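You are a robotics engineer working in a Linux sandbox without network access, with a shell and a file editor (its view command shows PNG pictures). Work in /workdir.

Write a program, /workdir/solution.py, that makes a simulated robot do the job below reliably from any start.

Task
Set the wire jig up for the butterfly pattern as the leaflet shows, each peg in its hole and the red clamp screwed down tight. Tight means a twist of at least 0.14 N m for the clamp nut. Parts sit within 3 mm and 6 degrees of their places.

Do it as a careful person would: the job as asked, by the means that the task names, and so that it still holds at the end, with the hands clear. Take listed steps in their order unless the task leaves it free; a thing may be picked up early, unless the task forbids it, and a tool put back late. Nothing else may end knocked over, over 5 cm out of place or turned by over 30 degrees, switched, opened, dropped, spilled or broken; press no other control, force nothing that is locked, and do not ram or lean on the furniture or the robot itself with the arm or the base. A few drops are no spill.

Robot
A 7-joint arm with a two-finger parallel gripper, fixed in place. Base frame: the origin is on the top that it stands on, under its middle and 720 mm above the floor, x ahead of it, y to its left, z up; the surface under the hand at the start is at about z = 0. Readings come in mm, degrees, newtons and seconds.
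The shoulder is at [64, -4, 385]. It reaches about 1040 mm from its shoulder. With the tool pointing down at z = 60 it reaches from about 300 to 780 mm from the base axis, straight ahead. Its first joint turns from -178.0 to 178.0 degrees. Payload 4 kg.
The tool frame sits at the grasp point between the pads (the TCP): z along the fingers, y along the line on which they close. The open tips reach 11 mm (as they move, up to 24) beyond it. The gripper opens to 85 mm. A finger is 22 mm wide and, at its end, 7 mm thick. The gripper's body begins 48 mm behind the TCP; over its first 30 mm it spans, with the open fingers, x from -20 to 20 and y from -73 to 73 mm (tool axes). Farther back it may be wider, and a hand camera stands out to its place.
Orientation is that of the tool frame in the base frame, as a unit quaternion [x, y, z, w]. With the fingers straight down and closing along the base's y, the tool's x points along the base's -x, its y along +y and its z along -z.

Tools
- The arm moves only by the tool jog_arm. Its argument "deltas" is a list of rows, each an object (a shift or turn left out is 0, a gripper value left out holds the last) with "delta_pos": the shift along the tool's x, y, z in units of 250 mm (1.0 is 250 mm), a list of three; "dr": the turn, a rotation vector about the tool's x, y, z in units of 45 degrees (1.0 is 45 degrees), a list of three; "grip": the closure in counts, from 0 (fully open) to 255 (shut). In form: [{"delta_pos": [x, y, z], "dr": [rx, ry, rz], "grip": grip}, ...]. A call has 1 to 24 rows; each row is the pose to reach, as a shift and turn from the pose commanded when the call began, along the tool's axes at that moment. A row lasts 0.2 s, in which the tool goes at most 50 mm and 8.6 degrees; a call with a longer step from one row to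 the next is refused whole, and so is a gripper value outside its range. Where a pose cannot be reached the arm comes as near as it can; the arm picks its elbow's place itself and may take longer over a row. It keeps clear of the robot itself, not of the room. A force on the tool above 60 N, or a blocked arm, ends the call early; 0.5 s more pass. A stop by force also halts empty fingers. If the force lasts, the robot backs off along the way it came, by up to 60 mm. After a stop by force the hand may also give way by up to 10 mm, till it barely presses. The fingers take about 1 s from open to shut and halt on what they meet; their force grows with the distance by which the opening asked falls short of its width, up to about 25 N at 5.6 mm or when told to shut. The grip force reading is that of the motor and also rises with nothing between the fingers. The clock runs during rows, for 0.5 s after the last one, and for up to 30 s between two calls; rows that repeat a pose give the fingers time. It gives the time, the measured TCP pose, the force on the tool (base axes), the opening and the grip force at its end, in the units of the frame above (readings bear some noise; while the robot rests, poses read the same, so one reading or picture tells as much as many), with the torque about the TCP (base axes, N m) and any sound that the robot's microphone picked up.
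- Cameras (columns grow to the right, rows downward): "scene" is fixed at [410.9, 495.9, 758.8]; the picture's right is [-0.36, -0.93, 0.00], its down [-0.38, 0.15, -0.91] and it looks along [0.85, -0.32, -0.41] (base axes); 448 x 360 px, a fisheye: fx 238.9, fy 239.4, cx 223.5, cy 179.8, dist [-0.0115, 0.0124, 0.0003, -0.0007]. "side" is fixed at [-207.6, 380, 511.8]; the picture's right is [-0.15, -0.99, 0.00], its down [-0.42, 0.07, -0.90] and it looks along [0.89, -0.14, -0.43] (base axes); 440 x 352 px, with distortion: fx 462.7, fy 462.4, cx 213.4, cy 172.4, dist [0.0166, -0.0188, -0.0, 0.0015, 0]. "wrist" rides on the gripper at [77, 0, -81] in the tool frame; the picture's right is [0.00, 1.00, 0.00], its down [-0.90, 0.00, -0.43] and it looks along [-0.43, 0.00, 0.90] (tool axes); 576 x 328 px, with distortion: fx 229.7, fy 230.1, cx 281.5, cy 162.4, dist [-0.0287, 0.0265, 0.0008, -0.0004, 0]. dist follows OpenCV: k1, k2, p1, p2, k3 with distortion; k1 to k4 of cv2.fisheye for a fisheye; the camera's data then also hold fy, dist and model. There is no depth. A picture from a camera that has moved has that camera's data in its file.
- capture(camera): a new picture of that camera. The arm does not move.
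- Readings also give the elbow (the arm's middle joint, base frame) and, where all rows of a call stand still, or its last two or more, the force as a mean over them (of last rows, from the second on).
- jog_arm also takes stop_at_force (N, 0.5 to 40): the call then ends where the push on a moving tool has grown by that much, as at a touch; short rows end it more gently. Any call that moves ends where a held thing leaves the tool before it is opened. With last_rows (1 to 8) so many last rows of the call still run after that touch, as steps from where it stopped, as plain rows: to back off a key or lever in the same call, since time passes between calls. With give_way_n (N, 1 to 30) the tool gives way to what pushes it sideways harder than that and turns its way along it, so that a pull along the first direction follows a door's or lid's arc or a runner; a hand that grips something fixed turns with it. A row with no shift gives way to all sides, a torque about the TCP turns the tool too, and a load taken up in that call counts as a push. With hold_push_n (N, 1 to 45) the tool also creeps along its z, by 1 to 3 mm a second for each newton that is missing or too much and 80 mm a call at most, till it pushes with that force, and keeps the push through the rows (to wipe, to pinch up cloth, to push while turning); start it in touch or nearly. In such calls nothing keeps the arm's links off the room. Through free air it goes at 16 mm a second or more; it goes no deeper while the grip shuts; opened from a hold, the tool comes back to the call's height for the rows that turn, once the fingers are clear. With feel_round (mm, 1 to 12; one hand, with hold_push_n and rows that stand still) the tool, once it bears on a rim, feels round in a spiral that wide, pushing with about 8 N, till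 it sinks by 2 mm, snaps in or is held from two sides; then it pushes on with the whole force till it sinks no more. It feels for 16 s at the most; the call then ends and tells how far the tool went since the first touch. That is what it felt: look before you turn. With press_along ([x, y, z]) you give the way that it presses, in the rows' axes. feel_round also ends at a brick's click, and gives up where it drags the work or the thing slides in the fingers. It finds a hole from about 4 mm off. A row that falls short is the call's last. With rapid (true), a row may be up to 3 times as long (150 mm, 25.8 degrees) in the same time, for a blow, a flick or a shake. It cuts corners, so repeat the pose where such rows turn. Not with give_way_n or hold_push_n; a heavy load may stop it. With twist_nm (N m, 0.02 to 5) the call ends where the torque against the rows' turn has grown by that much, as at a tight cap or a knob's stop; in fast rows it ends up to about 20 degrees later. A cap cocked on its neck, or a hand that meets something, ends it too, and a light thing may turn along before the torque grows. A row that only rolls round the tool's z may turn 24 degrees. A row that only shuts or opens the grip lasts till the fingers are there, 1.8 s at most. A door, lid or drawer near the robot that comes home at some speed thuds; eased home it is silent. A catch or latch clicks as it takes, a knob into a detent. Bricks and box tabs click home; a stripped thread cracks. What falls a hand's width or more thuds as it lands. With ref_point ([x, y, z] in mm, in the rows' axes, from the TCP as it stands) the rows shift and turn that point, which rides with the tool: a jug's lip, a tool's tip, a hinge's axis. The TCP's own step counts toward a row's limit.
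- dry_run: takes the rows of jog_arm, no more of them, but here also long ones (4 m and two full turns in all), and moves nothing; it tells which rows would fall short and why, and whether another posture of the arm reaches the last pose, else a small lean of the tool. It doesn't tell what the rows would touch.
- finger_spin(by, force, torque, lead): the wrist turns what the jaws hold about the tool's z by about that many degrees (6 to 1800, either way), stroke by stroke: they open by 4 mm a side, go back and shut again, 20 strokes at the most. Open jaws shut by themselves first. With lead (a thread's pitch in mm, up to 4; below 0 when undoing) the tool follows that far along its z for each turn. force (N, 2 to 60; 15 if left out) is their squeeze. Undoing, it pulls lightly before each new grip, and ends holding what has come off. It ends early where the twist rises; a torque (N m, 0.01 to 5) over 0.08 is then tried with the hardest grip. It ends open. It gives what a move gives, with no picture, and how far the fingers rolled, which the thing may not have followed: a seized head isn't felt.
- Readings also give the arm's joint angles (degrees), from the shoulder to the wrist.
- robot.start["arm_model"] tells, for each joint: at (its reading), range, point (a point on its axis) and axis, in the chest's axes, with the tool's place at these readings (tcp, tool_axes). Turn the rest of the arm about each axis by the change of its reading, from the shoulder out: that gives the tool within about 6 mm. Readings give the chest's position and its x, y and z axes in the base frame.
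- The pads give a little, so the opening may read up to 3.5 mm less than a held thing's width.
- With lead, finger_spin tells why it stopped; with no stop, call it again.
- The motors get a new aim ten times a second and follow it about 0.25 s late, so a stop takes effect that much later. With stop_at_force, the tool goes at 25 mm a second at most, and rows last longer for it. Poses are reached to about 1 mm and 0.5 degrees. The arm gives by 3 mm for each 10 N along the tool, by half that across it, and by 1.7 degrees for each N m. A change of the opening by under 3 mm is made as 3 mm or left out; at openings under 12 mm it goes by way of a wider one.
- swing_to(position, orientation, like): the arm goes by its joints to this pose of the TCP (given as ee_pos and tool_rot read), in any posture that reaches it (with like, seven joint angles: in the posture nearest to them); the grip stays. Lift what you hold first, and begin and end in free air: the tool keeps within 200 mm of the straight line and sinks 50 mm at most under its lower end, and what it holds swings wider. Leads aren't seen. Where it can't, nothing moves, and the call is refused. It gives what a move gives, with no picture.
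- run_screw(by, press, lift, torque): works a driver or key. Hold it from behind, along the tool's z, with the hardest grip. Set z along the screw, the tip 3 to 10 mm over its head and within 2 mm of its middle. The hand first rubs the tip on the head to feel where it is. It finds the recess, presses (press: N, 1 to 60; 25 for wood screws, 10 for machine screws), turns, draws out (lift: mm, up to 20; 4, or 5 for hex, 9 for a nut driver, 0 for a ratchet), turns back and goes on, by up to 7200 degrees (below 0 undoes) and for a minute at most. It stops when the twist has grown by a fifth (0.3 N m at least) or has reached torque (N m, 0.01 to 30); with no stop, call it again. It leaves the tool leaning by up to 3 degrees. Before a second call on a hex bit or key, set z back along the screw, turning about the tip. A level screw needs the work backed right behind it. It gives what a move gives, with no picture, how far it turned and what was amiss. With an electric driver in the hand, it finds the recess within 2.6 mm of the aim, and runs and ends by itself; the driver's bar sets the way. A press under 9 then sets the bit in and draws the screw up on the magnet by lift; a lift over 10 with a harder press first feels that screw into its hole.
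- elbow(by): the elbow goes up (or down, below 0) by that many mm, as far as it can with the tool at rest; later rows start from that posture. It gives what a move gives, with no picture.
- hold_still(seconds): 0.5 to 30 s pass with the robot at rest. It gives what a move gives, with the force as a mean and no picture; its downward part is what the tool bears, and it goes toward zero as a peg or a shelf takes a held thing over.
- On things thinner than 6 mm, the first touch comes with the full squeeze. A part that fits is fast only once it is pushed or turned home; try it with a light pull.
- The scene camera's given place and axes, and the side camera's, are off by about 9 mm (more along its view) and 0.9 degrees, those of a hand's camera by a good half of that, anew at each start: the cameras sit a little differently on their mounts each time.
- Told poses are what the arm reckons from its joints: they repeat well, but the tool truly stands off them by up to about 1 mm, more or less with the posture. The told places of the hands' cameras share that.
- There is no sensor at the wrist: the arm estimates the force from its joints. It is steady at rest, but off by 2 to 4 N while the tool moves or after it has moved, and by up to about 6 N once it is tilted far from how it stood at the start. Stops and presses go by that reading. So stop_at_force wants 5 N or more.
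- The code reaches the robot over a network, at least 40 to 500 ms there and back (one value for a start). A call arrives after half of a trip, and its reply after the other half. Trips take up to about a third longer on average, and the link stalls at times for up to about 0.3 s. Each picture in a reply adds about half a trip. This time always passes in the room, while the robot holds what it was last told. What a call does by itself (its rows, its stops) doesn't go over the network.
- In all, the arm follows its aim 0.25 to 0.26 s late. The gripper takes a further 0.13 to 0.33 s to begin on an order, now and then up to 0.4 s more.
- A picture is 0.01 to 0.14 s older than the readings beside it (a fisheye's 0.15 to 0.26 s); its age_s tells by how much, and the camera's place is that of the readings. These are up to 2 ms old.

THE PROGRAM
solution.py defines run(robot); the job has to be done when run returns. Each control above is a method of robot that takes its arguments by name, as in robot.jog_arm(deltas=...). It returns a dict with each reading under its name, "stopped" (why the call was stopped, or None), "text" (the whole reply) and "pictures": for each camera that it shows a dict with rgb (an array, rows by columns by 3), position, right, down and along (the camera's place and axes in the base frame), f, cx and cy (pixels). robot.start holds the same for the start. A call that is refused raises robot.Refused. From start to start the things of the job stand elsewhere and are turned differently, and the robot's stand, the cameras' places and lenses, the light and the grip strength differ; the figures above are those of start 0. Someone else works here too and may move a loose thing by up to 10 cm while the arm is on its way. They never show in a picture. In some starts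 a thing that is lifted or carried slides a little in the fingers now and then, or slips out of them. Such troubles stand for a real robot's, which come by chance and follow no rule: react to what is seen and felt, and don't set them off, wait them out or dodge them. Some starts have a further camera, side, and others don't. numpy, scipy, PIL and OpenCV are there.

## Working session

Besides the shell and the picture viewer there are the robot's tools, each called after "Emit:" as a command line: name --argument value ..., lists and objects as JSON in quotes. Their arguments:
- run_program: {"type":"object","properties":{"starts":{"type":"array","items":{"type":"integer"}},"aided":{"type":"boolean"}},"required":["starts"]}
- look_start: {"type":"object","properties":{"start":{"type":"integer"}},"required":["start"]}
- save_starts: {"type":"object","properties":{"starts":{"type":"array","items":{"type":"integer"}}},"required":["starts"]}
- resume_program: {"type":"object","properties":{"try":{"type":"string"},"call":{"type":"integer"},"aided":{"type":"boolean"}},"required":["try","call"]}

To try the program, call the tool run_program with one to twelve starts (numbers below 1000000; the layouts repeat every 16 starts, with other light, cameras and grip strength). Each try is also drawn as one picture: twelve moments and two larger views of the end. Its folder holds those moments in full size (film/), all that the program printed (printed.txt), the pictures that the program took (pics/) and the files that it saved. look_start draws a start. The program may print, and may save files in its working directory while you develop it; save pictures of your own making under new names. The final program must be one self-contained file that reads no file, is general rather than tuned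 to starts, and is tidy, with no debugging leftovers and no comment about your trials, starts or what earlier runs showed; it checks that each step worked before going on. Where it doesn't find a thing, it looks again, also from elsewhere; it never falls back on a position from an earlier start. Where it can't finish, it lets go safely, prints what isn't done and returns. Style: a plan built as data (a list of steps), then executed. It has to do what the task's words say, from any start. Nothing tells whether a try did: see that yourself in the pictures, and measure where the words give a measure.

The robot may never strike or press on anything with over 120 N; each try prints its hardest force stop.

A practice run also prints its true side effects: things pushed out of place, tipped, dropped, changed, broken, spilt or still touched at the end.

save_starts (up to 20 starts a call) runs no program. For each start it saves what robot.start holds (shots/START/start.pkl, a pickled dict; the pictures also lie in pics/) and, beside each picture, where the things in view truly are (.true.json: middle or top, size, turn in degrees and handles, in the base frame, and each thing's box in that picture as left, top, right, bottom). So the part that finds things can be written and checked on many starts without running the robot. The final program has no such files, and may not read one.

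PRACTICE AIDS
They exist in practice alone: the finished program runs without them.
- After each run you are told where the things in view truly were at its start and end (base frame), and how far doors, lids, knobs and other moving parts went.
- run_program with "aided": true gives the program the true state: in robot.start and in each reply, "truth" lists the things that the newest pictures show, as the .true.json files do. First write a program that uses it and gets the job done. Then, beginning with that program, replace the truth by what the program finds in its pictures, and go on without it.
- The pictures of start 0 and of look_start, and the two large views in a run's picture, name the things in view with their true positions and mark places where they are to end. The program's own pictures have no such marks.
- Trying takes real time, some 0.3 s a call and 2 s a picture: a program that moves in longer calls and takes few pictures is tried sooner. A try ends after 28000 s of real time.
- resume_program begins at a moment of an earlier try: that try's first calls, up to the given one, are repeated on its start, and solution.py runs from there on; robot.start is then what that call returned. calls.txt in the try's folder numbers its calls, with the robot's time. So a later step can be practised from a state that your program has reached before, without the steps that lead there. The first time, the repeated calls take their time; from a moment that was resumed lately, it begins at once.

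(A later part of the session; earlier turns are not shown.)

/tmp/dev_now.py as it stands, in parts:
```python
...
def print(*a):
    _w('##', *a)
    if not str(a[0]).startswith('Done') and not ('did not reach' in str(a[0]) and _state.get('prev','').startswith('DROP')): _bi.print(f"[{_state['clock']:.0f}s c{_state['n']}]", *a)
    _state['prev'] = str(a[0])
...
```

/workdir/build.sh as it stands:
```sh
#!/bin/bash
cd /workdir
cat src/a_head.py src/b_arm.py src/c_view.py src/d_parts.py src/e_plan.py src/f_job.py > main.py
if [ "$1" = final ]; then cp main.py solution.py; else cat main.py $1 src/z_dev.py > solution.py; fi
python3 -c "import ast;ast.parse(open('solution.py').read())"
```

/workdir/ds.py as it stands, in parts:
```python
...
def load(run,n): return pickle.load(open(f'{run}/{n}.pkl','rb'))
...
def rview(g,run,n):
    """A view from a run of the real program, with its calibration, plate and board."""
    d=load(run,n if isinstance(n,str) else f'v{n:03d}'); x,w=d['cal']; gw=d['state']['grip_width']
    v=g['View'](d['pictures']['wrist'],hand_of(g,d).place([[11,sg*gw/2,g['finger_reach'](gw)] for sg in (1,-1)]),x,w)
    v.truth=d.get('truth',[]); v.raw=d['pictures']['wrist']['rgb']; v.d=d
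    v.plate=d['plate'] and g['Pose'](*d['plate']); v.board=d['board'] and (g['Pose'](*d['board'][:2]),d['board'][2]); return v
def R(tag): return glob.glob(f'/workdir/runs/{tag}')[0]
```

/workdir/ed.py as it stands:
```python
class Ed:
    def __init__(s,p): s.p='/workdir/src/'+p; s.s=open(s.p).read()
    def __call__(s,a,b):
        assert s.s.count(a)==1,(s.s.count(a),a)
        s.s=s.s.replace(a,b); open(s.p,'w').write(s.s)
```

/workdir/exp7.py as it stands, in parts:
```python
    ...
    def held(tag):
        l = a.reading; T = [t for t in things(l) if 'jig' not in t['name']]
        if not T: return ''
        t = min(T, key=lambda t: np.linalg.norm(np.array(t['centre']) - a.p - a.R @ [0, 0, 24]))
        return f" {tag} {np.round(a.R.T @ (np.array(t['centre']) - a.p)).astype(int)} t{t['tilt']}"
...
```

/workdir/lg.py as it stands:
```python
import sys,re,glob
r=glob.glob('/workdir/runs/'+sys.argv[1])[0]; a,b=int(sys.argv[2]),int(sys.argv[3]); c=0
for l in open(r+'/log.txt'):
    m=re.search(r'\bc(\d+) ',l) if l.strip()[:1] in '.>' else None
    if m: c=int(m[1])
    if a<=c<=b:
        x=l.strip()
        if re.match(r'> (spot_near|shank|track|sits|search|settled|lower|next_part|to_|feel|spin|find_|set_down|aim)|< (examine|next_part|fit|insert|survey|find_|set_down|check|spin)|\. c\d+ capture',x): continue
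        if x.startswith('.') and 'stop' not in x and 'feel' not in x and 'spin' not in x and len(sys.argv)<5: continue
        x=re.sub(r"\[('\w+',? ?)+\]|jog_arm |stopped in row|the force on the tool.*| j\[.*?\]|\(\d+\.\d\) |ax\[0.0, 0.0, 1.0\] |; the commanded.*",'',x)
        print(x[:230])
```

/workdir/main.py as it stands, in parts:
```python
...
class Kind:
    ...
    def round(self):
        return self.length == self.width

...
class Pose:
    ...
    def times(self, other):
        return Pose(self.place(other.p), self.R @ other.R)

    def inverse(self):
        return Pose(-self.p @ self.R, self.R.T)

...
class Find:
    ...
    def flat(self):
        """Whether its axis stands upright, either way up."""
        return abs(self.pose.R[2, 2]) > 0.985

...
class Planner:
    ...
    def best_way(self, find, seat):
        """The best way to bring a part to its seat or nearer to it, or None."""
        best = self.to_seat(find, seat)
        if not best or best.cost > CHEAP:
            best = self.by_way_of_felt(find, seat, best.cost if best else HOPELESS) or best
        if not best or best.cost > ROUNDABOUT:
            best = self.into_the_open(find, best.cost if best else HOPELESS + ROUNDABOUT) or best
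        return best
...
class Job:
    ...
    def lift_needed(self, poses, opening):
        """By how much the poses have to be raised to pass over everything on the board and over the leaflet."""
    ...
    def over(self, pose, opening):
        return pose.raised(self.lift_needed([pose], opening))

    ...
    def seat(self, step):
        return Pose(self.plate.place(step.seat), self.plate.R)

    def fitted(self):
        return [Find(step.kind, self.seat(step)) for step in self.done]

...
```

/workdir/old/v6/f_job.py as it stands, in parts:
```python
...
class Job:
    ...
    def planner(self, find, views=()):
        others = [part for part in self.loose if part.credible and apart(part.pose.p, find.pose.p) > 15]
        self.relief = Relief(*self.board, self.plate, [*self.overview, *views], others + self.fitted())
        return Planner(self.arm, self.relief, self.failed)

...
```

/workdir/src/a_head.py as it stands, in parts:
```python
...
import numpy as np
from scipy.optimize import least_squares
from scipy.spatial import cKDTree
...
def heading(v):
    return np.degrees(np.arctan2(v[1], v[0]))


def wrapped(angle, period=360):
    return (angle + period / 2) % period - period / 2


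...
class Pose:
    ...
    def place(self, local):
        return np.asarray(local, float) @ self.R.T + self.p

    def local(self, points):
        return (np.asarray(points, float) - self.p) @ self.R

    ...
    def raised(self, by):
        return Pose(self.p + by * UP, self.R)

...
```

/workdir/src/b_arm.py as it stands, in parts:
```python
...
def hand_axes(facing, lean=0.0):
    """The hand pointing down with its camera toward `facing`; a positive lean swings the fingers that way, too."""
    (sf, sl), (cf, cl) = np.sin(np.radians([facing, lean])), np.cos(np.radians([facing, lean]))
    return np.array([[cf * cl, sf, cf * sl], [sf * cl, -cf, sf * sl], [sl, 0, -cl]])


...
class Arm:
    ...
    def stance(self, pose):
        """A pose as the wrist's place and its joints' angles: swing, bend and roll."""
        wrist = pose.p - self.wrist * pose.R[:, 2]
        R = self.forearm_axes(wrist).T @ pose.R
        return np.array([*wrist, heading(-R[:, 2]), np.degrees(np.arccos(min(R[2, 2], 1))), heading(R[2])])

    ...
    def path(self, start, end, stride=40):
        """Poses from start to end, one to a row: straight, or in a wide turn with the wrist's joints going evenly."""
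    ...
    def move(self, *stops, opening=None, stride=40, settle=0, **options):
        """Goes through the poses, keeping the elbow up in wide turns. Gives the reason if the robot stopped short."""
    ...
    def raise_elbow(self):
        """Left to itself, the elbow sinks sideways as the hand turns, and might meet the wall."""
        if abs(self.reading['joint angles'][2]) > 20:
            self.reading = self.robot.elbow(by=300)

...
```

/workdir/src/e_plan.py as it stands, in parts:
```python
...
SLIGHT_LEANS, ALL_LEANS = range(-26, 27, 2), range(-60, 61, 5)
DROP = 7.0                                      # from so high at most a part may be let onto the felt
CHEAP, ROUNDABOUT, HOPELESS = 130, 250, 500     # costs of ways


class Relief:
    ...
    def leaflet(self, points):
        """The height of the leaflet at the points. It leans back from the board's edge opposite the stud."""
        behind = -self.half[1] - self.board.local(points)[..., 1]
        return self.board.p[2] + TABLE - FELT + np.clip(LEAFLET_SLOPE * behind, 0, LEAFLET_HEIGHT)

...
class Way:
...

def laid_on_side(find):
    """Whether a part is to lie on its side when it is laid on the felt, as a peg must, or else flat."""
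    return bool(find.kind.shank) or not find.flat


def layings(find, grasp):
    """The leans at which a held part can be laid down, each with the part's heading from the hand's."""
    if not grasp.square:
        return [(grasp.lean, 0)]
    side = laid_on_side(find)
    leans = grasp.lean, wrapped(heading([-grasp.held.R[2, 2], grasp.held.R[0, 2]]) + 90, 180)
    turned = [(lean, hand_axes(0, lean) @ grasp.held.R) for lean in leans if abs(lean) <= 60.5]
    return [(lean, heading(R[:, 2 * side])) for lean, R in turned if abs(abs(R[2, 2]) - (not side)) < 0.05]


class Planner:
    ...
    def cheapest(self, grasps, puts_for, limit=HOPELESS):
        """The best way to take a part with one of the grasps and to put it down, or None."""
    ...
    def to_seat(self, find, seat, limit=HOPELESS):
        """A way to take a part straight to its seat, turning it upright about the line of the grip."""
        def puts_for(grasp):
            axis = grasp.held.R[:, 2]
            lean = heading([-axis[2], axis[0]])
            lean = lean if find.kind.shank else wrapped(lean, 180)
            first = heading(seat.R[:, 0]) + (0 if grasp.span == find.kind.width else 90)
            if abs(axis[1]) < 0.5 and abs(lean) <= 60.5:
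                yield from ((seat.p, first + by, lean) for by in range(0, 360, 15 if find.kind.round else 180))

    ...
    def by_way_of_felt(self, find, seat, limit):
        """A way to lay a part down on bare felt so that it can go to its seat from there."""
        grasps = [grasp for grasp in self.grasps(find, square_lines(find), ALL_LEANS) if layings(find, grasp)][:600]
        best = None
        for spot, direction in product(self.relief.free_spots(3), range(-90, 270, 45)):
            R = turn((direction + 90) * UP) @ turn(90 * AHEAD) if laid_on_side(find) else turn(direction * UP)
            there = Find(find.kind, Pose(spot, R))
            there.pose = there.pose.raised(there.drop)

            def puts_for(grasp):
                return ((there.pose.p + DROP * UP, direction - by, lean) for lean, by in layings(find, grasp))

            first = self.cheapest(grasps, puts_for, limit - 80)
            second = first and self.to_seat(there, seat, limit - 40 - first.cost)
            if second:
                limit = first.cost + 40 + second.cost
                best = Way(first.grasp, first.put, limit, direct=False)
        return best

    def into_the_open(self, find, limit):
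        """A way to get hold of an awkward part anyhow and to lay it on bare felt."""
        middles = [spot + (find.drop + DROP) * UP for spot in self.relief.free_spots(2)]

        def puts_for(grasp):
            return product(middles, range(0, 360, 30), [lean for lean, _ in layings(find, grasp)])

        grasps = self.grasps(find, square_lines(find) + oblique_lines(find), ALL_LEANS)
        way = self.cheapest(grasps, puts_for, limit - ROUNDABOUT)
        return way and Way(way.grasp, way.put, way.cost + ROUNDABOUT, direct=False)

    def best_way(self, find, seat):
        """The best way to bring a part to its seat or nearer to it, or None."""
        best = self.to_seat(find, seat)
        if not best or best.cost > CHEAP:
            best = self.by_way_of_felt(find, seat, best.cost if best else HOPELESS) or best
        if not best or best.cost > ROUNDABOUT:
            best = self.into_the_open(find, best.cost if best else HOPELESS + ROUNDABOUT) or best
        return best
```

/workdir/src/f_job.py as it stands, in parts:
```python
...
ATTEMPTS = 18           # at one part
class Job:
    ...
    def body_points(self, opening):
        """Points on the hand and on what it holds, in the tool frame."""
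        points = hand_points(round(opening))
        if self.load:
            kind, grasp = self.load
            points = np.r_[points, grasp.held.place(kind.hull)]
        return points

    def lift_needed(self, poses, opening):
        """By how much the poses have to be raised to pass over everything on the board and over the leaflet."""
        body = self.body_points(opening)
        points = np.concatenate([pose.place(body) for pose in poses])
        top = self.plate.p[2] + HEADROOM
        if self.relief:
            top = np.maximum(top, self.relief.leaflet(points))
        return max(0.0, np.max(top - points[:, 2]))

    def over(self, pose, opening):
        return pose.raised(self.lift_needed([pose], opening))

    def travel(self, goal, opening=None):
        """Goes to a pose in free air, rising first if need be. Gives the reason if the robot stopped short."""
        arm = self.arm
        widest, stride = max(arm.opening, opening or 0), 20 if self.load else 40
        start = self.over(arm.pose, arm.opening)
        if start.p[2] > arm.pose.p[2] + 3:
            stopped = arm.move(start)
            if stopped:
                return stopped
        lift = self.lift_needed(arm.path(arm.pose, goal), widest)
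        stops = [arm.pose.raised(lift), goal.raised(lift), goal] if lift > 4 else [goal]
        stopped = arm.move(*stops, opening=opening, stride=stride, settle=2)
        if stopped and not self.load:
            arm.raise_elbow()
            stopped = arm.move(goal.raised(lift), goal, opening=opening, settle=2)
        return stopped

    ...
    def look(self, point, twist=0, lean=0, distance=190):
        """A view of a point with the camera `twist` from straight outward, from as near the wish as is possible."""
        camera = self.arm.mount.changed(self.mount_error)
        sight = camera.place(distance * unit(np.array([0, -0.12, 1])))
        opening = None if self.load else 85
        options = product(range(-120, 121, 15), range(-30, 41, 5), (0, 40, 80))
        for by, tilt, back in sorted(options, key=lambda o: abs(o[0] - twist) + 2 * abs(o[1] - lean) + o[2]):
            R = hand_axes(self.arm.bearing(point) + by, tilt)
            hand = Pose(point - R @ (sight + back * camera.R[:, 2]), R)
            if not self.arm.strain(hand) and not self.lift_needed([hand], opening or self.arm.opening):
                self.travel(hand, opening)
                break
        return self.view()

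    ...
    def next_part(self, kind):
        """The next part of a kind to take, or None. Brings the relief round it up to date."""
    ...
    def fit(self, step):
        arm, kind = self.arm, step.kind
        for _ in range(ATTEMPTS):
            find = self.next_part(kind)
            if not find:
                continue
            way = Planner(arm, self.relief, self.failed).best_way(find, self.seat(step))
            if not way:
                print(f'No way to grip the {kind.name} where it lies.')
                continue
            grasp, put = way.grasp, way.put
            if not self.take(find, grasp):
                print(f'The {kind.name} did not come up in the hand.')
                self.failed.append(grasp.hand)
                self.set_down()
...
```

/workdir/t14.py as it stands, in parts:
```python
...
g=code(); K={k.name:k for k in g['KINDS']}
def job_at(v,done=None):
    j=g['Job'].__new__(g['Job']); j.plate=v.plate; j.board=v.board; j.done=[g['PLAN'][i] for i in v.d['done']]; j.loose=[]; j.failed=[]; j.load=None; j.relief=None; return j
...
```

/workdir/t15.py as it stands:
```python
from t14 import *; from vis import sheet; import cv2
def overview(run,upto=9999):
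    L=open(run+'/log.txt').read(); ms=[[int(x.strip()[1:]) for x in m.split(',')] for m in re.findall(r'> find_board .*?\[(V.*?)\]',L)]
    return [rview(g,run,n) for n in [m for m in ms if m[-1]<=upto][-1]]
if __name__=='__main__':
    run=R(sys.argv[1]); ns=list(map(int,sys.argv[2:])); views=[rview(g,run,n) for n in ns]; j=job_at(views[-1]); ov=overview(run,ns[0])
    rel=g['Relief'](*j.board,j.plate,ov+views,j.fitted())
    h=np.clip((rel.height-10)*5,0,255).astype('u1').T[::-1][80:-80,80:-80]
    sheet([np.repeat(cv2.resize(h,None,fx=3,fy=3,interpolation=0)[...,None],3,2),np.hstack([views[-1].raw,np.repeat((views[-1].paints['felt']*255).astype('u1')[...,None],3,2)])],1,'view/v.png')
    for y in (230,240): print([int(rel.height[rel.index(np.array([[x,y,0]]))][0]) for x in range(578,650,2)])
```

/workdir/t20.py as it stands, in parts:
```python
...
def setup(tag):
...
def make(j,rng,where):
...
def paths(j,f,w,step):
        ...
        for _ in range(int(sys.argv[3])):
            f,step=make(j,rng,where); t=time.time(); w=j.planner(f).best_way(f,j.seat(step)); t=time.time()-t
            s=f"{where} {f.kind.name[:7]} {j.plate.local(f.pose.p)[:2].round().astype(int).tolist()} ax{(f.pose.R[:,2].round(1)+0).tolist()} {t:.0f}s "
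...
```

```bash
cd /workdir && python3 lg.py 024_start28 135 175 1 | cut -c1-210 | head -70
```

```text
. c135 t242.7 6 [] [450.3, 134.3, 144.5] F[0.7, -1.6, 0.2] w85.0 g0.1
< track_plate P[534.7, 159.3, 40.6]h0.2
< search [<large peg [487.2, 93.2, 50.6] s0.56>]
> stands_on_head t243 c136 [V127, V132, V136] large peg P[487.2, 93.2, 50.6]h0.0
< stands_on_head True
< settled <large peg [487.2, 93.2, 50.6] ax[0.0, -0.0, -1.0] s0.56>
> best_way t243 c136  <large peg [487.2, 93.2, 50.6] ax[0.0, -0.0, -1.0] s0.56> P[474.8, 129.1, 50.6]h0.2
> by_way_of_felt t243 c136  <large peg [487.2, 93.2, 50.6] ax[0.0, -0.0, -1.0] s0.56> P[474.8, 129.1, 50.6]h0.2 500
< by_way_of_felt None
> into_the_open t243 c136  <large peg [487.2, 93.2, 50.6] ax[0.0, -0.0, -1.0] s0.56> 750
< into_the_open W(G(P[498.7, 93.2, 67.4]h0.0 lean-45 span28 open42 held[3.7, 0.0, 20.0] c33) put P[775.5, 56.2, 53.1]h-30.0 c302 False)
< best_way W(G(P[498.7, 93.2, 67.4]h0.0 lean-45 span28 open42 held[3.7, 0.0, 20.0] c33) put P[775.5, 56.2, 53.1]h-30.0 c302 False)
> take t243 c136  <large peg [487.2, 93.2, 50.6] ax[0.0, -0.0, -1.0] s0.56> G(P[498.7, 93.2, 67.4]h0.0 lean-45 span28 open42 held[3.7, 0.0, 20.0] c33)
. c137 t254.4 10 [] [498.5, 93.0, 111.7] F[-0.6, -4.6, -0.3] w42.9 g0.0
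. c138 t257.9 14  [498.0, 93.1, 66.9] F[0.3, -2.7, 1.3] w42.9 g0.0
< lower -0.47
. c139 t259.8 1 [] [498.1, 93.1, 67.1] F[0.6, -2.7, 1.2] w27.7 g35.8
. c140 t261.1 3 [] [498.1, 92.8, 82.7] F[-1.1, -2.5, 0.5] w27.7 g35.7
. c141 t262.0 1 [] [497.9, 93.8, 99.7] F[-1.5, -2.5, 0.5] w27.7 g36.0
< take True
## Laying the large peg on the felt for a better grip.
. c142 t264.8 20 [] [498.8, 93.6, 288.2] F[-1.0, -2.8, 0.8] w27.7 g35.7
. c143 t270.3 24  [499.5, 93.5, 195.6] F[-0.3, -2.7, 1.2] w27.7 g35.5
. c144 t275.8 24  [500.2, 94.1, 99.4] F[-0.4, -2.4, 2.1] w27.7 g35.4
. c145 t278.6 24  [500.3, 94.0, 67.2] F[-1.8, -2.9, 1.6] w27.7 g36.2  11: 
< lower 66.57
. c146 t279.9 1 [] [500.3, 94.0, 67.2] F[-1.9, -2.6, 1.2] w38.2 g0.1
. c147 t280.7 1 [] [499.6, 93.5, 97.3] F[-1.6, -3.1, -0.5] w38.2 g0.1
> examine t281 c147  large peg [488.7, 93.94, 40.63]
. c148 t282.8 7 [] [466.1, 96.3, 114.4] F[0.0, -1.4, 1.2] w85.0 g0.1
. c149 t284.6 6 [] [487.9, 96.2, 144.2] F[-0.5, -0.8, 0.9] w85.0 g0.0
. c151 t286.8 6 [] [484.3, 94.1, 142.3] F[1.7, -1.6, -0.2] w85.0 g0.1
. c152 t288.6 6 [] [483.7, 93.3, 142.8] F[-0.3, -0.5, 0.3] w85.0 g0.0
. c153 t290.5 6 [] [486.1, 91.5, 143.7] F[2.2, -2.3, 0.7] w85.0 g0.0
. c154 t291.8 3 [] [486.7, 91.7, 143.8] F[0.7, -1.1, 1.5] w85.0 g0.1
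. c156 t293.2 elbow 0  [486.7, 91.7, 143.9] F[0.1, -1.1, 0.8] w85.0 g0.1
. c157 t295.0 6 [] [485.6, 92.2, 143.9] F[1.0, -1.5, 0.7] w85.0 g0.2
. c158 t296.9 6 [] [486.5, 94.4, 144.7] F[0.6, -1.7, 0.5] w85.0 g0.1
< track_plate P[534.8, 159.1, 40.6]h0.2
< search [<large peg [489.1, 94.1, 50.6] s0.56>]
> stands_on_head t297 c159 [V150, V155, V159] large peg P[489.1, 94.1, 50.6]h0.0
< stands_on_head True
< settled <large peg [489.1, 94.1, 50.6] ax[0.0, -0.0, -1.0] s0.56>
> best_way t297 c159  <large peg [489.1, 94.1, 50.6] ax[0.0, -0.0, -1.0] s0.56> P[474.9, 128.9, 50.6]h0.2
> by_way_of_felt t297 c159  <large peg [489.1, 94.1, 50.6] ax[0.0, -0.0, -1.0] s0.56> P[474.9, 128.9, 50.6]h0.2 500
< by_way_of_felt None
> into_the_open t297 c159  <large peg [489.1, 94.1, 50.6] ax[0.0, -0.0, -1.0] s0.56> 750
< into_the_open W(G(P[500.6, 94.1, 67.4]h0.0 lean-45 span28 open42 held[3.7, 0.0, 20.0] c33) put P[775.5, 56.2, 53.1]h-30.0 c302 False)
< best_way W(G(P[500.6, 94.1, 67.4]h0.0 lean-45 span28 open42 held[3.7, 0.0, 20.0] c33) put P[775.5, 56.2, 53.1]h-30.0 c302 False)
> take t297 c159  <large peg [489.1, 94.1, 50.6] ax[0.0, -0.0, -1.0] s0.56> G(P[500.6, 94.1, 67.4]h0.0 lean-45 span28 open42 held[3.7, 0.0, 20.0] c33)
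. c160 t306.9 9 [] [499.7, 94.8, 112.2] F[-0.7, -2.6, 1.9] w42.9 g0.0
. c161 t310.4 14  [499.9, 94.8, 67.1] F[-0.3, -3.1, 1.5] w42.9 g0.0
< lower -0.27
. c162 t311.9 1 [] [500.0, 94.9, 67.4] F[-0.5, -2.8, 2.1] w27.7 g35.8
. c163 t313.1 3 [] [500.0, 94.4, 83.3] F[-0.5, -2.5, -0.2] w27.7 g35.9
. c164 t314.0 1 [] [499.6, 94.3, 100.2] F[-1.0, -3.4, 1.4] w27.7 g35.8
< take True
## Laying the large peg on the felt for a better grip.
. c165 t316.8 20 [] [500.5, 94.5, 286.4] F[-0.5, -2.4, -0.3] w27.7 g35.4
. c166 t322.3 24  [500.7, 94.4, 194.9] F[0.0, -3.3, 2.2] w27.7 g36.0
. c167 t327.8 24  [500.6, 94.9, 99.5] F[-1.1, -3.4, 1.8] w27.7 g35.9
. c168 t330.6 24  [501.4, 94.8, 67.3] F[-1.7, -2.9, 3.0] w27.7 g36.4  11: 
< lower 66.67
. c169 t331.9 1 [] [501.3, 94.8, 67.1] F[-1.6, -2.8, 2.0] w38.2 g0.1
. c170 t332.8 1 [] [501.1, 94.7, 96.9] F[-1.2, -2.6, 0.3] w38.2 g0.1
> examine t333 c170  large peg [489.88, 94.79, 40.63]
. c171 t334.9 7 [] [467.9, 97.0, 114.6] F[-0.1, -0.9, 0.4] w85.0 g0.0
. c172 t336.8 6 [] [488.8, 97.0, 144.9] F[0.8, -0.9, 1.1] w85.0 g0.1
. c174 t338.9 6 [] [486.0, 95.8, 143.1] F[-0.5, -0.7, 0.0] w85.0 g0.2
. c175 t340.7 6 [] [485.3, 93.6, 142.5] F[1.8, -1.2, 1.3] w85.0 g0.1
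```

```bash
cd /workdir && grep -E "^\s*\. c(137|138|141|142|143|165|166) " runs/024_start28/log.txt | cut -c1-260; grep -nE "^ *(142|165)\b" runs/024_start28/calls.txt | cut -c1-600; grep -n "find_board" runs/024_start28/log.txt | head -3; ls runs/024_start28 | grep -v "^v" 
```

```text
    . c137 t254.4 jog_arm 10 [] [498.5, 93.0, 111.7] F[-0.6, -4.6, -0.3] w42.9 g0.0 j[10, 74, 5, 50, -10, 102, -5]  
      . c138 t257.9 jog_arm 14 ['stop_at_force'] [498.0, 93.1, 66.9] F[0.3, -2.7, 1.3] w42.9 g0.0 j[10, 78, 5, 48, -10, 99, -4]  
    . c141 t262.0 jog_arm 1 [] [497.9, 93.8, 99.7] F[-1.5, -2.5, 0.5] w27.7 g36.0 j[10, 75, 5, 50, -10, 101, -5]  
  . c142 t264.8 jog_arm 20 [] [498.8, 93.6, 288.2] F[-1.0, -2.8, 0.8] w27.7 g35.7 j[5, 60, -8, 47, -2, 118, -13]  
      . c143 t270.3 jog_arm 24 ['stop_at_force'] [499.5, 93.5, 195.6] F[-0.3, -2.7, 1.2] w27.7 g35.5 j[5, 66, -7, 50, -1, 108, -11]  
  . c165 t316.8 jog_arm 20 [] [500.5, 94.5, 286.4] F[-0.5, -2.4, -0.3] w27.7 g35.4 j[3, 61, -15, 46, 2, 118, -15]  
      . c166 t322.3 jog_arm 24 ['stop_at_force'] [500.7, 94.4, 194.9] F[0.0, -3.3, 2.2] w27.7 g36.0 j[3, 67, -14, 50, 3, 108, -14]  
142:142 264.8 s jog_arm
165:165 316.8 s jog_arm
51:  > find_board t61 c43 [V32, V34, V36, V39, V41, V43] P[534.7, 159.0, 40.6]h0.2
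52:  < find_board (0.1) [P[534.7, 153.0, 24.6]h0.2, [288.0, 142.0]]
calls.txt
film
film.png
log.txt
pics
printed.txt
solution.py
```

```bash
cd /workdir && cat ds.py && cat > t26.py <<'E'
from t15 import *; import time
Pose,Find,UP,AHEAD,turn=g['Pose'],g['Find'],g['UP'],g['AHEAD'],g['turn']
def at(tag,n):
    run=R(tag); ov=overview(run,n); v=rview(g,run,n); j=job_at(v); j.overview=ov
    class Rb: start=pickle.load(open(f"shots/{int(run.split('start')[1])}/start.pkl",'rb'))
    j.arm=g['Arm'](Rb); j.arm.reading={**j.arm.reading,**v.d['state']}
    j.relief=g['Relief'](*j.board,j.plate,ov,j.fitted()); return j
if __name__=='__main__':
    j=at('024_start28',136); f=Find(K['large peg'],Pose([487.2,93.2,50.6],turn(180*AHEAD)),0.56)
    w=g['Planner'](j.arm,j.relief,[]).best_way(f,j.seat(g['PLAN'][1]))
    print(w.put.p,w.put.R.round(2),w.cost,w.grasp.hand.p,w.grasp.lean)
    j.load=f.kind,w.grasp
    a=j.over(w.grasp.hand,28); b=j.over(w.put,28); print(a.p,b.p)
    for p in j.arm.path(a,b,20): print(p.p.round(),j.arm.stance(p)[3:].round(),j.lift_needed([p],28))
E
./build.sh && python3 t26.py
```

```text
import glob,pickle,os,sys,re
import numpy as np
np.set_printoptions(suppress=True,linewidth=200,precision=2)
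def code(*names):
    g={}
    exec(compile(open('/workdir/main.py').read(),'main.py','exec'),g); return g
def load(run,n): return pickle.load(open(f'{run}/{n}.pkl','rb'))
def names(run): return sorted((os.path.basename(f)[:-4] for f in glob.glob(run+'/*.pkl')),key=lambda n:os.path.getmtime(f'{run}/{n}.pkl'))
RUNS=sorted(glob.glob('/workdir/runs/009_*')+glob.glob('/workdir/runs/010_*')+glob.glob('/workdir/runs/011_*'))
def hand_of(g,d):
    p=d['pictures']['wrist']; Rc=np.array([p['right'],p['down'],p['along']]).T
    s,c=np.sin(np.radians(25.5)),np.cos(np.radians(25.5))
    M=np.array([[0,1,0],[-c,0,-s],[-s,0,c]]).T
    R=Rc@M.T; return g['Pose'](p['position']-R@[77,0,-81.9],R)
def view(g,run,n,cal=None):
    d=load(run,n); x,w=(cal[run][0],cal[run][2]) if cal else (np.zeros(6),np.ones(3))
    v=g['View'](d['pictures']['wrist'],hand_of(g,d).place([[11,sg*d['state']['grip_width']/2,np.interp(d['state']['grip_width'],[0,30,55,85],[24,23.5,20,11])] for sg in (1,-1)]),x,w); v.truth=d.get('truth',[]); v.raw=d['pictures']['wrist']['rgb']; return v
def crop(g,v,k,poses,half=(36,40),z=4,edges=False):
    import cv2
    c=np.round(v.pixels(poses[0].p)).astype(int); x0,y0=c[0]-half[0],c[1]-half[1]
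    src=v.rgb if not edges else np.repeat(np.hypot(v.edges[...,:1],v.edges[...,1:])*255,3,2)
    im=cv2.getRectSubPix(src.astype('f4'),(2*half[0]+1,2*half[1]+1),(float(c[0]),float(c[1])))
    if not edges: im=im*220/np.percentile(im,99)
    im=np.clip(cv2.resize(im,None,fx=z,fy=z,interpolation=cv2.INTER_CUBIC),0,255).astype('u1').copy()
    for p,col in zip(poses,[(0,255,0),(255,0,255)]):
        eye=p.local(v.camera.p)[None]
        for o in (g['body_outline'],)+((g['shank_outline'],) if k.shank and p.R[2,2]<0.9 else ()):
            for pts,st,seen in o(k,eye):
                for q in v.pixels(p.place(pts[0][seen[0]])): cv2.circle(im,(int((q[0]-x0+.5)*z),int((q[1]-y0+.5)*z)),1,col,-1)
    return im
def rview(g,run,n):
    """A view from a run of the real program, with its calibration, plate and board."""
    d=load(run,n if isinstance(n,str) else f'v{n:03d}'); x,w=d['cal']; gw=d['state']['grip_width']
    v=g['View'](d['pictures']['wrist'],hand_of(g,d).place([[11,sg*gw/2,g['finger_reach'](gw)] for sg in (1,-1)]),x,w)
    v.truth=d.get('truth',[]); v.raw=d['pictures']['wrist']['rgb']; v.d=d
    v.plate=d['plate'] and g['Pose'](*d['plate']); v.board=d['board'] and (g['Pose'](*d['board'][:2]),d['board'][2]); return v
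def R(tag): return glob.glob(f'/workdir/runs/{tag}')[0]
[764.27  77.81  52.1 ] [[ 0.32 -0.87  0.38]
 [-0.56 -0.5  -0.66]
 [ 0.77  0.   -0.64]] 303.33992219306583 [497.31  95.91  68.01] -40
[497.31  95.91 101.04] [764.27  77.81  97.98]
[505.  86.  95.] [-4. 91. -5.] 7.629904145421847
[514.  77.  90.] [ -7.  90. -11.] 14.22521052338815
[524.  69.  85.] [-10.  88. -18.] 19.807625475211182
[535.  61.  82.] [-13.  87. -24.] 24.442940947515773
[547.  54.  79.] [-16.  85. -30.] 28.086659007713244
[559.  48.  76.] [-19.  84. -37.] 30.74743434584179
[573.  42.  75.] [-22.  82. -43.] 32.442600013176765
[587.  38.  74.] [-25.  80. -50.] 33.19777576628359
[602.  35.  73.] [-28.  79. -56.] 33.059988741334855
[617.  33.  74.] [-31.  77. -62.] 32.537865956034665
[633.  33.  74.] [-34.  76. -69.] 32.17419424342668
[649.  34.  76.] [-38.  74. -75.] 30.856484005993764
[666.  36.  78.] [-41.  73. -82.] 28.620897196130876
[682.  39.  80.] [-44.  71. -88.] 25.51317540484169
[699.  44.  83.] [-47.  70. -94.] 21.58778346163443
[716.  50.  86.] [ -50.   68. -101.] 16.90691661114542
[732.  58.  90.] [ -53.   66. -107.] 11.539400732971316
[748.  67.  94.] [ -56.   65. -114.] 5.559515969390091
[764.  78.  98.] [ -59.   63. -120.] 1.4210854715202004e-14
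```

```bash
cd /workdir && cat > t27.py <<'E'
from t26 import *
j=at('024_start28',136); f=Find(K['large peg'],Pose([487.2,93.2,50.6],turn(180*AHEAD)),0.56)
hand=Pose([498.7,93.2,67.4],g['hand_axes'](0,-45)); gr=g['Grasp'](hand,hand.inverse().times(f.pose),-45,28,42,True,33)
j.load=f.kind,gr
for le in (-45,45):
  put=Pose([775.5,56.2,53.1],g['hand_axes'](-30,le))
  a=j.over(hand,28); b=j.over(put,28); print(a.p,b.p,j.arm.stance(a),j.arm.stance(b))
  for p in j.arm.path(a,b,20)[::2]: print(p.p.round(),j.arm.stance(p)[3:].round(),j.lift_needed([p],28))
E
python3 t27.py
```

```text
[498.7   93.2  100.43] [775.5   56.2  123.86] [717.55  93.2  319.28   5.78 100.05  -6.74] [965.03 -53.22 342.71  23.31 126.77 -33.99]
[501.  93. 100.] [  6. 100.  -7.] 0.6239233365213579
[507.  94.  99.] [  6. 101.  -7.] 1.9217739322482572
[512.  94.  98.] [  6. 101.  -8.] 3.290898564505781
[518.  94.  96.] [  7. 102.  -8.] 4.737541178878516
[524.  94.  95.] [  7. 102.  -9.] 6.268934252984479
[530.  94.  94.] [  7. 102.  -9.] 7.89353351429213
[536.  95.  92.] [  8. 103. -10.] 9.621331927173884
[543.  95.  90.] [  8. 103. -10.] 11.464288771906247
[549.  95.  89.] [  8. 104. -10.] 13.436930648108373
[556.  95.  87.] [  8. 104. -11.] 15.557217962058047
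[563.  95.  85.] [  9. 105. -11.] 17.847837772414763
[571.  95.  83.] [  9. 105. -12.] 20.33821441445736
[578.  95.  80.] [  9. 105. -12.] 23.06780048075457
[587.  95.  78.] [ 10. 106. -13.] 26.0918242499166
[596.  95.  75.] [ 10. 106. -13.] 29.49221935198394
[606.  96.  71.] [ 10. 107. -13.] 33.40662787808503
[617.  96.  67.] [ 10. 107. -14.] 38.07938197417697
[631.  96.  62.] [ 11. 107. -14.] 44.06399347566557
[652.  97.  53.] [ 11. 108. -15.] 53.75947855956819
[671.  97.  47.] [ 11. 108. -15.] 60.62803120609834
[673.  96.  48.] [ 11. 109. -16.] 59.0916730977489
[675.  96.  50.] [ 12. 109. -16.] 57.53458298557715
[678.  95.  51.] [ 12. 110. -16.] 55.95687461106021
[680.  94.  53.] [ 12. 110. -17.] 54.358665744076454
[682.  93.  54.] [ 13. 110. -17.] 52.74007815574298
[684.  92.  56.] [ 13. 111. -18.] 51.10123759037095
[687.  92.  57.] [ 13. 111. -18.] 49.44227373656305
[689.  91.  59.] [ 13. 112. -19.] 47.76332019748235
[691.  90.  60.] [ 14. 112. -19.] 46.06451446031101
[693.  89.  62.] [ 14. 113. -19.] 44.34599786492782
[696.  89.  64.] [ 14. 113. -20.] 42.6079155718206
[698.  88.  65.] [ 15. 113. -20.] 40.85041652926148
[700.  87.  67.] [ 15. 114. -21.] 39.07365343976116
[703.  86.  68.] [ 15. 114. -21.] 37.277782725824444
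[705.  85.  70.] [ 15. 115. -22.] 35.462964495025524
[707.  84.  72.] [ 16. 115. -22.] 33.62936250442283
[710.  83.  74.] [ 16. 116. -23.] 31.777144124330064
[712.  83.  75.] [ 16. 116. -23.] 29.906480301461087
[714.  82.  77.] [ 16. 116. -23.] 28.01754552146818
[717.  81.  79.] [ 17. 117. -24.] 26.110517770885878
[719.  80.  80.] [ 17. 117. -24.] 24.185578498499623
[722.  79.  82.] [ 17. 118. -25.] 22.242912576153202
[724.  78.  84.] [ 18. 118. -25.] 20.28270825900968
[726.  77.  86.] [ 18. 118. -26.] 18.30515714528137
[729.  76.  88.] [ 18. 119. -26.] 16.31045413544245
[731.  75.  90.] [ 18. 119. -26.] 14.298797390937025
[734.  74.  91.] [ 19. 120. -27.] 12.270388292397676
[736.  73.  93.] [ 19. 120. -27.] 10.225431397386707
[739.  72.  95.] [ 19. 121. -28.] 8.164134397670836
[741.  71.  97.] [ 20. 121. -28.] 6.086708076047117
[744.  70.  99.] [ 20. 121. -29.] 3.993366262724493
[746.  69. 101.] [ 20. 122. -29.] 1.8843257912800198
[749.  68. 103.] [ 20. 122. -29.] 0.0
[751.  67. 105.] [ 21. 123. -30.] 0.0
[754.  66. 107.] [ 21. 123. -30.] 0.0
[756.  65. 109.] [ 21. 124. -31.] 0.0
[759.  64. 111.] [ 22. 124. -31.] 0.0
[761.  63. 113.] [ 22. 124. -32.] 0.0
[764.  62. 115.] [ 22. 125. -32.] 0.0
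[766.  60. 117.] [ 22. 125. -32.] 0.0
[769.  59. 119.] [ 23. 126. -33.] 0.0
[772.  58. 121.] [ 23. 126. -33.] 0.0
[774.  57. 123.] [ 23. 127. -34.] 0.0
[498.7   93.2  100.43] [775.5   56.2   99.13] [717.55  93.2  319.28   5.78 100.05  -6.74] [ 585.97  165.62  317.98  -89.53   31.41 -127.09]
[502.  76.  93.] [  2.  97. -12.] 9.310823923675855
[513.  41.  82.] [ -6.  92. -21.] 23.424204825730897
[529.   8.  75.] [-13.  86. -31.] 31.612396469124455
[550. -21.  73.] [-21.  81. -40.] 96.70478756993927
[576. -45.  74.] [-29.  75. -50.] 155.69116002866167
[606. -61.  78.] [-36.  70. -60.] 196.4087521676298
[637. -70.  83.] [-44.  64. -69.] 213.84870645722853
[670. -69.  89.] [-51.  59. -79.] 206.82363819310763
[700. -59.  95.] [-59.  53. -89.] 175.92691801466697
[728. -40.  99.] [-67.  48. -98.] 122.97762568229058
[751. -14. 102.] [ -74.   42. -108.] 50.967713784839745
[767.  19. 102.] [ -82.   37. -117.] 0.0
[776.  56.  99.] [ -90.   31. -127.] 4.263256414560601e-14
```

```bash
cd /workdir && mkdir -p old/v7 && cp src/*.py old/v7/ && cat > e1.py <<'E'
from ed import Ed
e=Ed('e_plan.py')
e('''def laid_on_side(find):
    """Whether a part is to lie on its side when it is laid on the felt, as a peg must, or else flat."""
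    return bool(find.kind.shank) or not find.flat


def layings(find, grasp):
    """The leans at which a held part can be laid down, each with the part's heading from the hand's."""
    if not grasp.square:
        return [(grasp.lean, 0)]
    side = laid_on_side(find)
    leans = grasp.lean, wrapped(heading([-grasp.held.R[2, 2], grasp.held.R[0, 2]]) + 90, 180)
    turned = [(lean, hand_axes(0, lean) @ grasp.held.R) for lean in leans if abs(lean) <= 60.5]
    return [(lean, heading(R[:, 2 * side])) for lean, R in turned if abs(abs(R[2, 2]) - (not side)) < 0.05]
''','''def upright_lean(grasp):
    """The lean of the hand that brings the held part's axis nearest to upright."""
    return heading([-grasp.held.R[2, 2], grasp.held.R[0, 2]])


def layings(find, grasp):
    """The leans at which a held part can be laid down, each with the part's heading from the hand's.

    A peg is laid on its side; any other part is tilted so little that it falls flat.
    """
    if not grasp.square:
        return [(grasp.lean, 0)]
    peg = bool(find.kind.shank)
    ideal = wrapped(upright_lean(grasp) + 90 * peg, 180)
    leans = grasp.lean, ideal if peg else ideal - np.clip(ideal, -TOPPLE, TOPPLE)
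    turned = [(lean, hand_axes(0, lean) @ grasp.held.R) for lean in leans if abs(lean) <= 60.5]
    if peg:
        return [(lean, heading(R[:, 2])) for lean, R in turned if abs(R[2, 2]) < 0.05]
    return [(lean, heading(R[:, 0])) for lean, R in turned if abs(R[2, 2]) > np.cos(np.radians(TOPPLE + 5))]
''')
e('''DROP = 7.0                                      # from so high at most a part may be let onto the felt
''','''DROP = 7.0                                      # from so high at most a part may be let onto the felt
TOPPLE = 35.0                                   # the clamp and the nut fall flat from this tilt
''')
e('''            axis = grasp.held.R[:, 2]
            lean = heading([-axis[2], axis[0]])
            lean = lean if find.kind.shank else wrapped(lean, 180)
            first = heading(seat.R[:, 0]) + (0 if grasp.span == find.kind.width else 90)
            if abs(axis[1]) < 0.5 and abs(lean) <= 60.5:
''','''            lean = wrapped(upright_lean(grasp), 360 if find.kind.shank else 180)
            first = heading(seat.R[:, 0]) + (0 if grasp.span == find.kind.width else 90)
            if abs(grasp.held.R[1, 2]) < 0.5 and abs(lean) <= 60.5:
''')
e('''            R = turn((direction + 90) * UP) @ turn(90 * AHEAD) if laid_on_side(find) else turn(direction * UP)
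            there = Find(find.kind, Pose(spot, R))
            there.pose = there.pose.raised(there.drop)

            def puts_for(grasp):
                return ((there.pose.p + DROP * UP, direction - by, lean) for lean, by in layings(find, grasp))
''','''            R = turn((direction + 90) * UP) @ turn(90 * AHEAD) if find.kind.shank else turn(direction * UP)
            there = Find(find.kind, Pose(spot, R))
            there.pose = there.pose.raised(there.drop)
            middle = spot + (find.kind.width / 2 + DROP) * UP

            def puts_for(grasp):
                return ((middle, direction - by, lean) for lean, by in layings(find, grasp))
''')
e('''        way = self.cheapest(grasps, puts_for, limit - ROUNDABOUT)
        return way and Way(way.grasp, way.put, way.cost + ROUNDABOUT, direct=False)

    def best_way(self, find, seat):
        """The best way to bring a part to its seat or nearer to it, or None."""
        best = self.to_seat(find, seat)
        if not best or best.cost > CHEAP:
            best = self.by_way_of_felt(find, seat, best.cost if best else HOPELESS) or best
        if not best or best.cost > ROUNDABOUT:
            best = self.into_the_open(find, best.cost if best else HOPELESS + ROUNDABOUT) or best
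        return best''','''        way = self.cheapest(grasps, puts_for, limit)
        return way and Way(way.grasp, way.put, way.cost, direct=False)

    def best_way(self, find, seat, attempt):
        """The best way to bring a part to its seat or nearer to it, or None. Detours get dearer with each attempt."""
        detour = ROUNDABOUT + 30 * attempt
        best = self.to_seat(find, seat)
        if not best or best.cost > CHEAP:
            best = self.by_way_of_felt(find, seat, best.cost if best else HOPELESS) or best
        if not best or best.cost > detour:
            best = self.into_the_open(find, best.cost - detour if best else HOPELESS) or best
        return best''')
e('CHEAP, ROUNDABOUT, HOPELESS = 130, 250, 500','CHEAP, ROUNDABOUT, HOPELESS = 130, 220, 500')
e=Ed('f_job.py')
e('''        for _ in range(ATTEMPTS):
            find = self.next_part(kind)''','''        for attempt in range(ATTEMPTS):
            find = self.next_part(kind)''')
e('best_way(find, self.seat(step))','best_way(find, self.seat(step), attempt)')
e('''    def lift_needed(self, poses, opening):
        """By how much the poses have to be raised to pass over everything on the board and over the leaflet."""
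        body = self.body_points(opening)
        points = np.concatenate([pose.place(body) for pose in poses])
''','''    def lift_needed(self, pose, opening):
        """By how much a pose has to be raised to pass over everything on the board and over the leaflet."""
        points = pose.place(self.body_points(opening))
''')
e('''        return pose.raised(self.lift_needed([pose], opening))
''','''        return pose.raised(self.lift_needed(pose, opening))

    def route(self, goal, opening):
        """Stops on the way to a pose, each raised as far as it and its neighbours need."""
        poses = [self.arm.pose, *self.arm.path(self.arm.pose, goal)]
        lifts = maximum_filter1d([self.lift_needed(pose, opening) for pose in poses], 3)
        return [pose.raised(lift) for pose, lift in zip(poses, lifts) if lifts.max() > 4] + [goal]
''')
e('''        lift = self.lift_needed(arm.path(arm.pose, goal), widest)
        stops = [arm.pose.raised(lift), goal.raised(lift), goal] if lift > 4 else [goal]
        stopped = arm.move(*stops, opening=opening, stride=stride, settle=2)
        if stopped and not self.load:
            arm.raise_elbow()
            stopped = arm.move(goal.raised(lift), goal, opening=opening, settle=2)
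''','''        stopped = arm.move(*self.route(goal, widest), opening=opening, stride=stride, settle=2)
        if stopped and not self.load:
            arm.raise_elbow()
            stopped = arm.move(*self.route(goal, widest), opening=opening, settle=2)
''')
e('rising first if need be','rising where need be')
e('self.lift_needed([hand], opening or self.arm.opening)','self.lift_needed(hand, opening or self.arm.opening)')
e=Ed('a_head.py')
e('from scipy.optimize import','from scipy.ndimage import maximum_filter1d\nfrom scipy.optimize import')
E
python3 e1.py && ./build.sh && sed -i 's/j.planner(f).best_way(f,j.seat(step))/planner(j,f).best_way(f,j.seat(step),1)/' t20.py && python3 - <<'E'
s=open('/workdir/t20.py').read()
s=s.replace("if __name__=='__main__':","def planner(j,f):\n    j.relief=g['Relief'](*j.board,j.plate,j.overview,j.loose+j.fitted()); return g['Planner'](j.arm,j.relief,[])\nif __name__=='__main__':")
open('/workdir/t20.py','w').write(s)
E
cat > t28.py <<'E'
# clamp and nut on edge, anywhere
from t20 import *
j=setup(sys.argv[1]); rng=np.random.default_rng(int(sys.argv[2]))
for where in ('felt','plate','rack','channel','wall'):
    n=0
    while n<4:
        f,step=make(j,rng,where)
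        if f.kind.shank or f.flat: continue
        n+=1; t=time.time(); w=planner(j,f).best_way(f,j.seat(step),1); t=time.time()-t
        s=f"{where} {f.kind.name} {j.plate.local(f.pose.p)[:2].round().astype(int).tolist()} ax{(f.pose.R[:,2].round(1)+0).tolist()} {t:.0f}s "
        if w: gr=w.grasp; s+=f"{'D' if w.direct else 'felt' if gr.square else 'ANY'} c{w.cost:.0f} g{gr.cost:.0f} l{gr.lean} sp{gr.span:.0f} pl{np.degrees(np.arcsin(w.put.R[2,0])):.0f} tilt{np.degrees(np.arccos(abs((w.put.R@gr.held.R)[2,2]))):.0f}"+paths(j,f,w,step)
        print(s,flush=True)
E
(python3 t28.py 024_start21 0 > /tmp/a.txt 2>&1 &) ; python3 t28.py 024_start25 1; sleep 20; cat /tmp/a.txt
```

```text
Traceback (most recent call last):
  File "/workdir/t28.py", line 3, in <module>
    j=setup(sys.argv[1]); rng=np.random.default_rng(int(sys.argv[2]))
  File "/workdir/t20.py", line 5, in setup
    run=R(tag); ov=overview(run,40); v=rview(g,run,sorted(int(f[-7:-4]) for f in glob.glob(run+'/v*.pkl'))[16]); j=job_at(v); j.overview=ov
                   ~~~~~~~~^^^^^^^^
  File "/workdir/t15.py", line 4, in overview
    return [rview(g,run,n) for n in [m for m in ms if m[-1]<=upto][-1]]
                                    ~~~~~~~~~~~~~~~~~~~~~~~~~~~~~~^^^^
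IndexError: list index out of rangeTraceback (most recent call last):
  File "/workdir/t28.py", line 3, in <module>
    j=setup(sys.argv[1]); rng=np.random.default_rng(int(sys.argv[2]))
  File "/workdir/t20.py", line 5, in setup
    run=R(tag); ov=overview(run,40); v=rview(g,run,sorted(int(f[-7:-4]) for f in glob.glob(run+'/v*.pkl'))[16]); j=job_at(v); j.overview=ov
                   ~~~~~~~~^^^^^^^^
  File "/workdir/t15.py", line 4, in overview
    return [rview(g,run,n) for n in [m for m in ms if m[-1]<=upto][-1]]
                                    ~~~~~~~~~~~~~~~~~~~~~~~~~~~~~~^^^^
IndexError: list index out of range
```

```bash
cd /workdir && nproc; sed -i 's/overview(run,40)/overview(run,50)/' t20.py; (python3 t28.py 024_start21 0 > /tmp/a.txt 2>&1 &) ; python3 t28.py 024_start25 1; sleep 20; cat /tmp/a.txt
```

```text
2
felt clamp [125, 46] ax[-0.4, 0.9, 0.0] 2s ANY c31 g30 l0 sp13 pl0 tilt90
felt clamp [-248, -126] ax[-0.2, 1.0, 0.0] 0s felt c142 g78 l-35 sp48 pl20 tilt35
felt clamp nut [-178, -68] ax[0.0, -1.0, 0.0] 0s D c83 g32 l-30 sp22 pl60 tiltnan
felt clamp nut [91, 127] ax[0.8, 0.6, 0.0] 1s felt c71 g7 l-5 sp22 pl50 tilt35
plate clamp [33, 65] ax[0.0, -1.0, 0.0] 1s felt c155 g91 l-35 sp48 pl20 tilt35
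plate clamp [30, -36] ax[-0.8, -0.6, 0.0] 0s felt c174 g106 l-20 sp48 pl35 tilt35
plate clamp [-34, -2] ax[-0.1, 1.0, 0.0] 1s ANY c35 g34 l0 sp37 pl0 tilt90
plate clamp [-25, 63] ax[1.0, -0.2, 0.0] 0s felt c122 g49 l-5 sp48 pl50 tilt35
rack clamp nut [-213, 91] ax[0.0, -1.0, 0.0] 0s D c67 g49 l-60 sp22 pl30 tilt0
rack clamp [198, 117] ax[0.0, 1.0, 0.0] 0s D c134 g116 l60 sp48 pl-30 tilt0
rack clamp [-167, 100] ax[-0.2, 1.0, 0.0] 0s felt c125 g53 l-5 sp48 pl50 tilt35
rack clamp nut [-201, 48] ax[0.0, -1.0, 0.0] 0s D c68 g50 l-60 sp22 pl30 tilt0
channel clamp [-123, -32] ax[0.7, -0.8, 0.0] 1s ANY c37 g35 l-5 sp33 pl-5 tilt90
channel clamp nut [132, 124] ax[-1.0, -0.2, 0.0] 0s D c104 g75 l30 sp22 pl-60 tilt0
channel clamp [104, 110] ax[0.0, 1.0, 0.0] 0s felt c148 g85 l-35 sp48 pl20 tilt35
channel clamp nut [-136, -12] ax[-0.9, -0.3, 0.0] 0s D c80 g31 l-35 sp22 pl55 tilt0
wall clamp [-124, 47] ax[0.0, 1.0, 0.0] 1s ANY c38 g36 l-5 sp27 pl-5 tilt90
wall clamp [-126, 60] ax[0.0, 1.0, 0.0] 1s ANY c38 g35 l-5 sp25 pl-5 tilt90
wall clamp nut [-142, -11] ax[-1.0, -0.2, 0.0] 0s D c91 g42 l-35 sp22 pl55 tilt0
wall clamp nut [-138, -13] ax[-0.2, 1.0, 0.0] 2s ANY c43 g41 l-5 sp13 pl-5 tilt90
/workdir/t28.py:11: RuntimeWarning: invalid value encountered in arccos
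  if w: gr=w.grasp; s+=f"{'D' if w.direct else 'felt' if gr.square else 'ANY'} c{w.cost:.0f} g{gr.cost:.0f} l{gr.lean} sp{gr.span:.0f} pl{np.degrees(np.arcsin(w.put.R[2,0])):.0f} tilt{np.degrees(np.arccos(abs((w.put.R@gr.held.R)[2,2]))):.0f}"+paths(j,f,w,step)
felt clamp nut [48, -107] ax[0.5, 0.9, 0.0] 1s D c82 g42 l-30 sp22 pl60 tiltnan
felt clamp [-81, -80] ax[0.0, -1.0, 0.0] 0s felt c191 g99 l-30 sp48 pl25 tilt35
felt clamp [12, 105] ax[0.0, 1.0, 0.0] 0s felt c142 g64 l-5 sp48 pl50 tilt35
felt clamp nut [-120, -102] ax[-0.9, 0.4, 0.0] 0s D c80 g40 l-30 sp22 pl60 tiltnan
plate clamp nut [-31, -26] ax[-0.8, 0.6, 0.0] 2s felt c262 g205 l-35 sp22 pl20 tilt35
plate clamp [5, -51] ax[-1.0, 0.0, 0.0] 1s felt c278 g191 l-20 sp48 pl35 tilt35
plate clamp nut [9, -41] ax[-1.0, 0.2, 0.0] 0s D c82 g42 l-30 sp22 pl60 tilt0
plate clamp [-41, 83] ax[0.0, 1.0, 0.0] 0s felt c195 g121 l-20 sp48 pl35 tilt35
rack clamp [216, 85] ax[0.9, 0.4, 0.0] 0s felt c135 g47 l10 sp48 pl-45 tilt35
rack clamp nut [207, 111] ax[0.0, 1.0, 0.0] 0s D c62 g35 l35 sp22 pl-55 tilt0
rack clamp nut [-168, 115] ax[0.6, -0.8, 0.0] 0s D c69 g53 l-60 sp22 pl30 tilt0
rack clamp [235, 58] ax[-0.9, -0.4, 0.0] 0s felt c135 g48 l10 sp48 pl-45 tilt35
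channel clamp [118, 99] ax[0.9, 0.3, 0.0] 0s felt c123 g45 l-5 sp48 pl50 tilt35
channel clamp [-108, 1] ax[1.0, 0.0, 0.0] 0s felt c142 g68 l-20 sp48 pl35 tilt35
channel clamp [127, 92] ax[0.8, 0.5, 0.0] 0s felt c180 g93 l15 sp48 pl-40 tilt35
channel clamp [126, 25] ax[-0.6, 0.8, 0.0] 1s ANY c33 g31 l0 sp24 pl0 tilt90
wall clamp [126, 30] ax[0.0, 1.0, 0.0] 1s ANY c33 g32 l0 sp19 pl0 tilt90
wall clamp [-122, 39] ax[-0.6, -0.8, 0.0] 1s ANY c36 g34 l0 sp42 pl0 tilt90
wall clamp nut [-140, 26] ax[0.9, -0.4, 0.0] 0s D c117 g77 l-35 sp22 pl55 tilt0
wall clamp [125, -24] ax[-0.2, -1.0, 0.0] 1s ANY c32 g31 l0 sp33 pl0 tilt90/workdir/t28.py:11: RuntimeWarning: invalid value encountered in arccos
  if w: gr=w.grasp; s+=f"{'D' if w.direct else 'felt' if gr.square else 'ANY'} c{w.cost:.0f} g{gr.cost:.0f} l{gr.lean} sp{gr.span:.0f} pl{np.degrees(np.arcsin(w.put.R[2,0])):.0f} tilt{np.degrees(np.arccos(abs((w.put.R@gr.held.R)[2,2]))):.0f}"+paths(j,f,w,step)
```

```bash
cd /workdir && awk 'length>120 {print FILENAME":"FNR": "length}' src/[a-f]_*.py; python3 - <<'E'
import ast,re
s=open('/workdir/main.py').read(); t=ast.parse(s)
names=set()
for n in ast.walk(t):
    if isinstance(n,(ast.FunctionDef,ast.ClassDef)): names.add(n.name)
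    elif isinstance(n,(ast.Import,ast.ImportFrom)): names|={a.asname or a.name for a in n.names}
for n in t.body:
    if isinstance(n,ast.Assign):
        names|={x.id for tt in n.targets for x in ast.walk(tt) if isinstance(x,ast.Name)}
print([n for n in names if len(re.findall(r'\b'+n+r'\b',s))<2])
E
ls view | head -30; ls pics | head
```

```text
src/b_arm.py:71: 122
src/b_arm.py:101: 124
src/c_view.py:84: 121
src/c_view.py:215: 123
src/d_parts.py:157: 121
src/d_parts.py:218: 125
src/f_job.py:6: 130
src/f_job.py:158: 122
src/f_job.py:170: 122
src/f_job.py:219: 121
['__str__']
all0.png
all1.png
l0.png
l1.png
l2.png
leaf.png
p.png
r.png
v.png
v1.png
```

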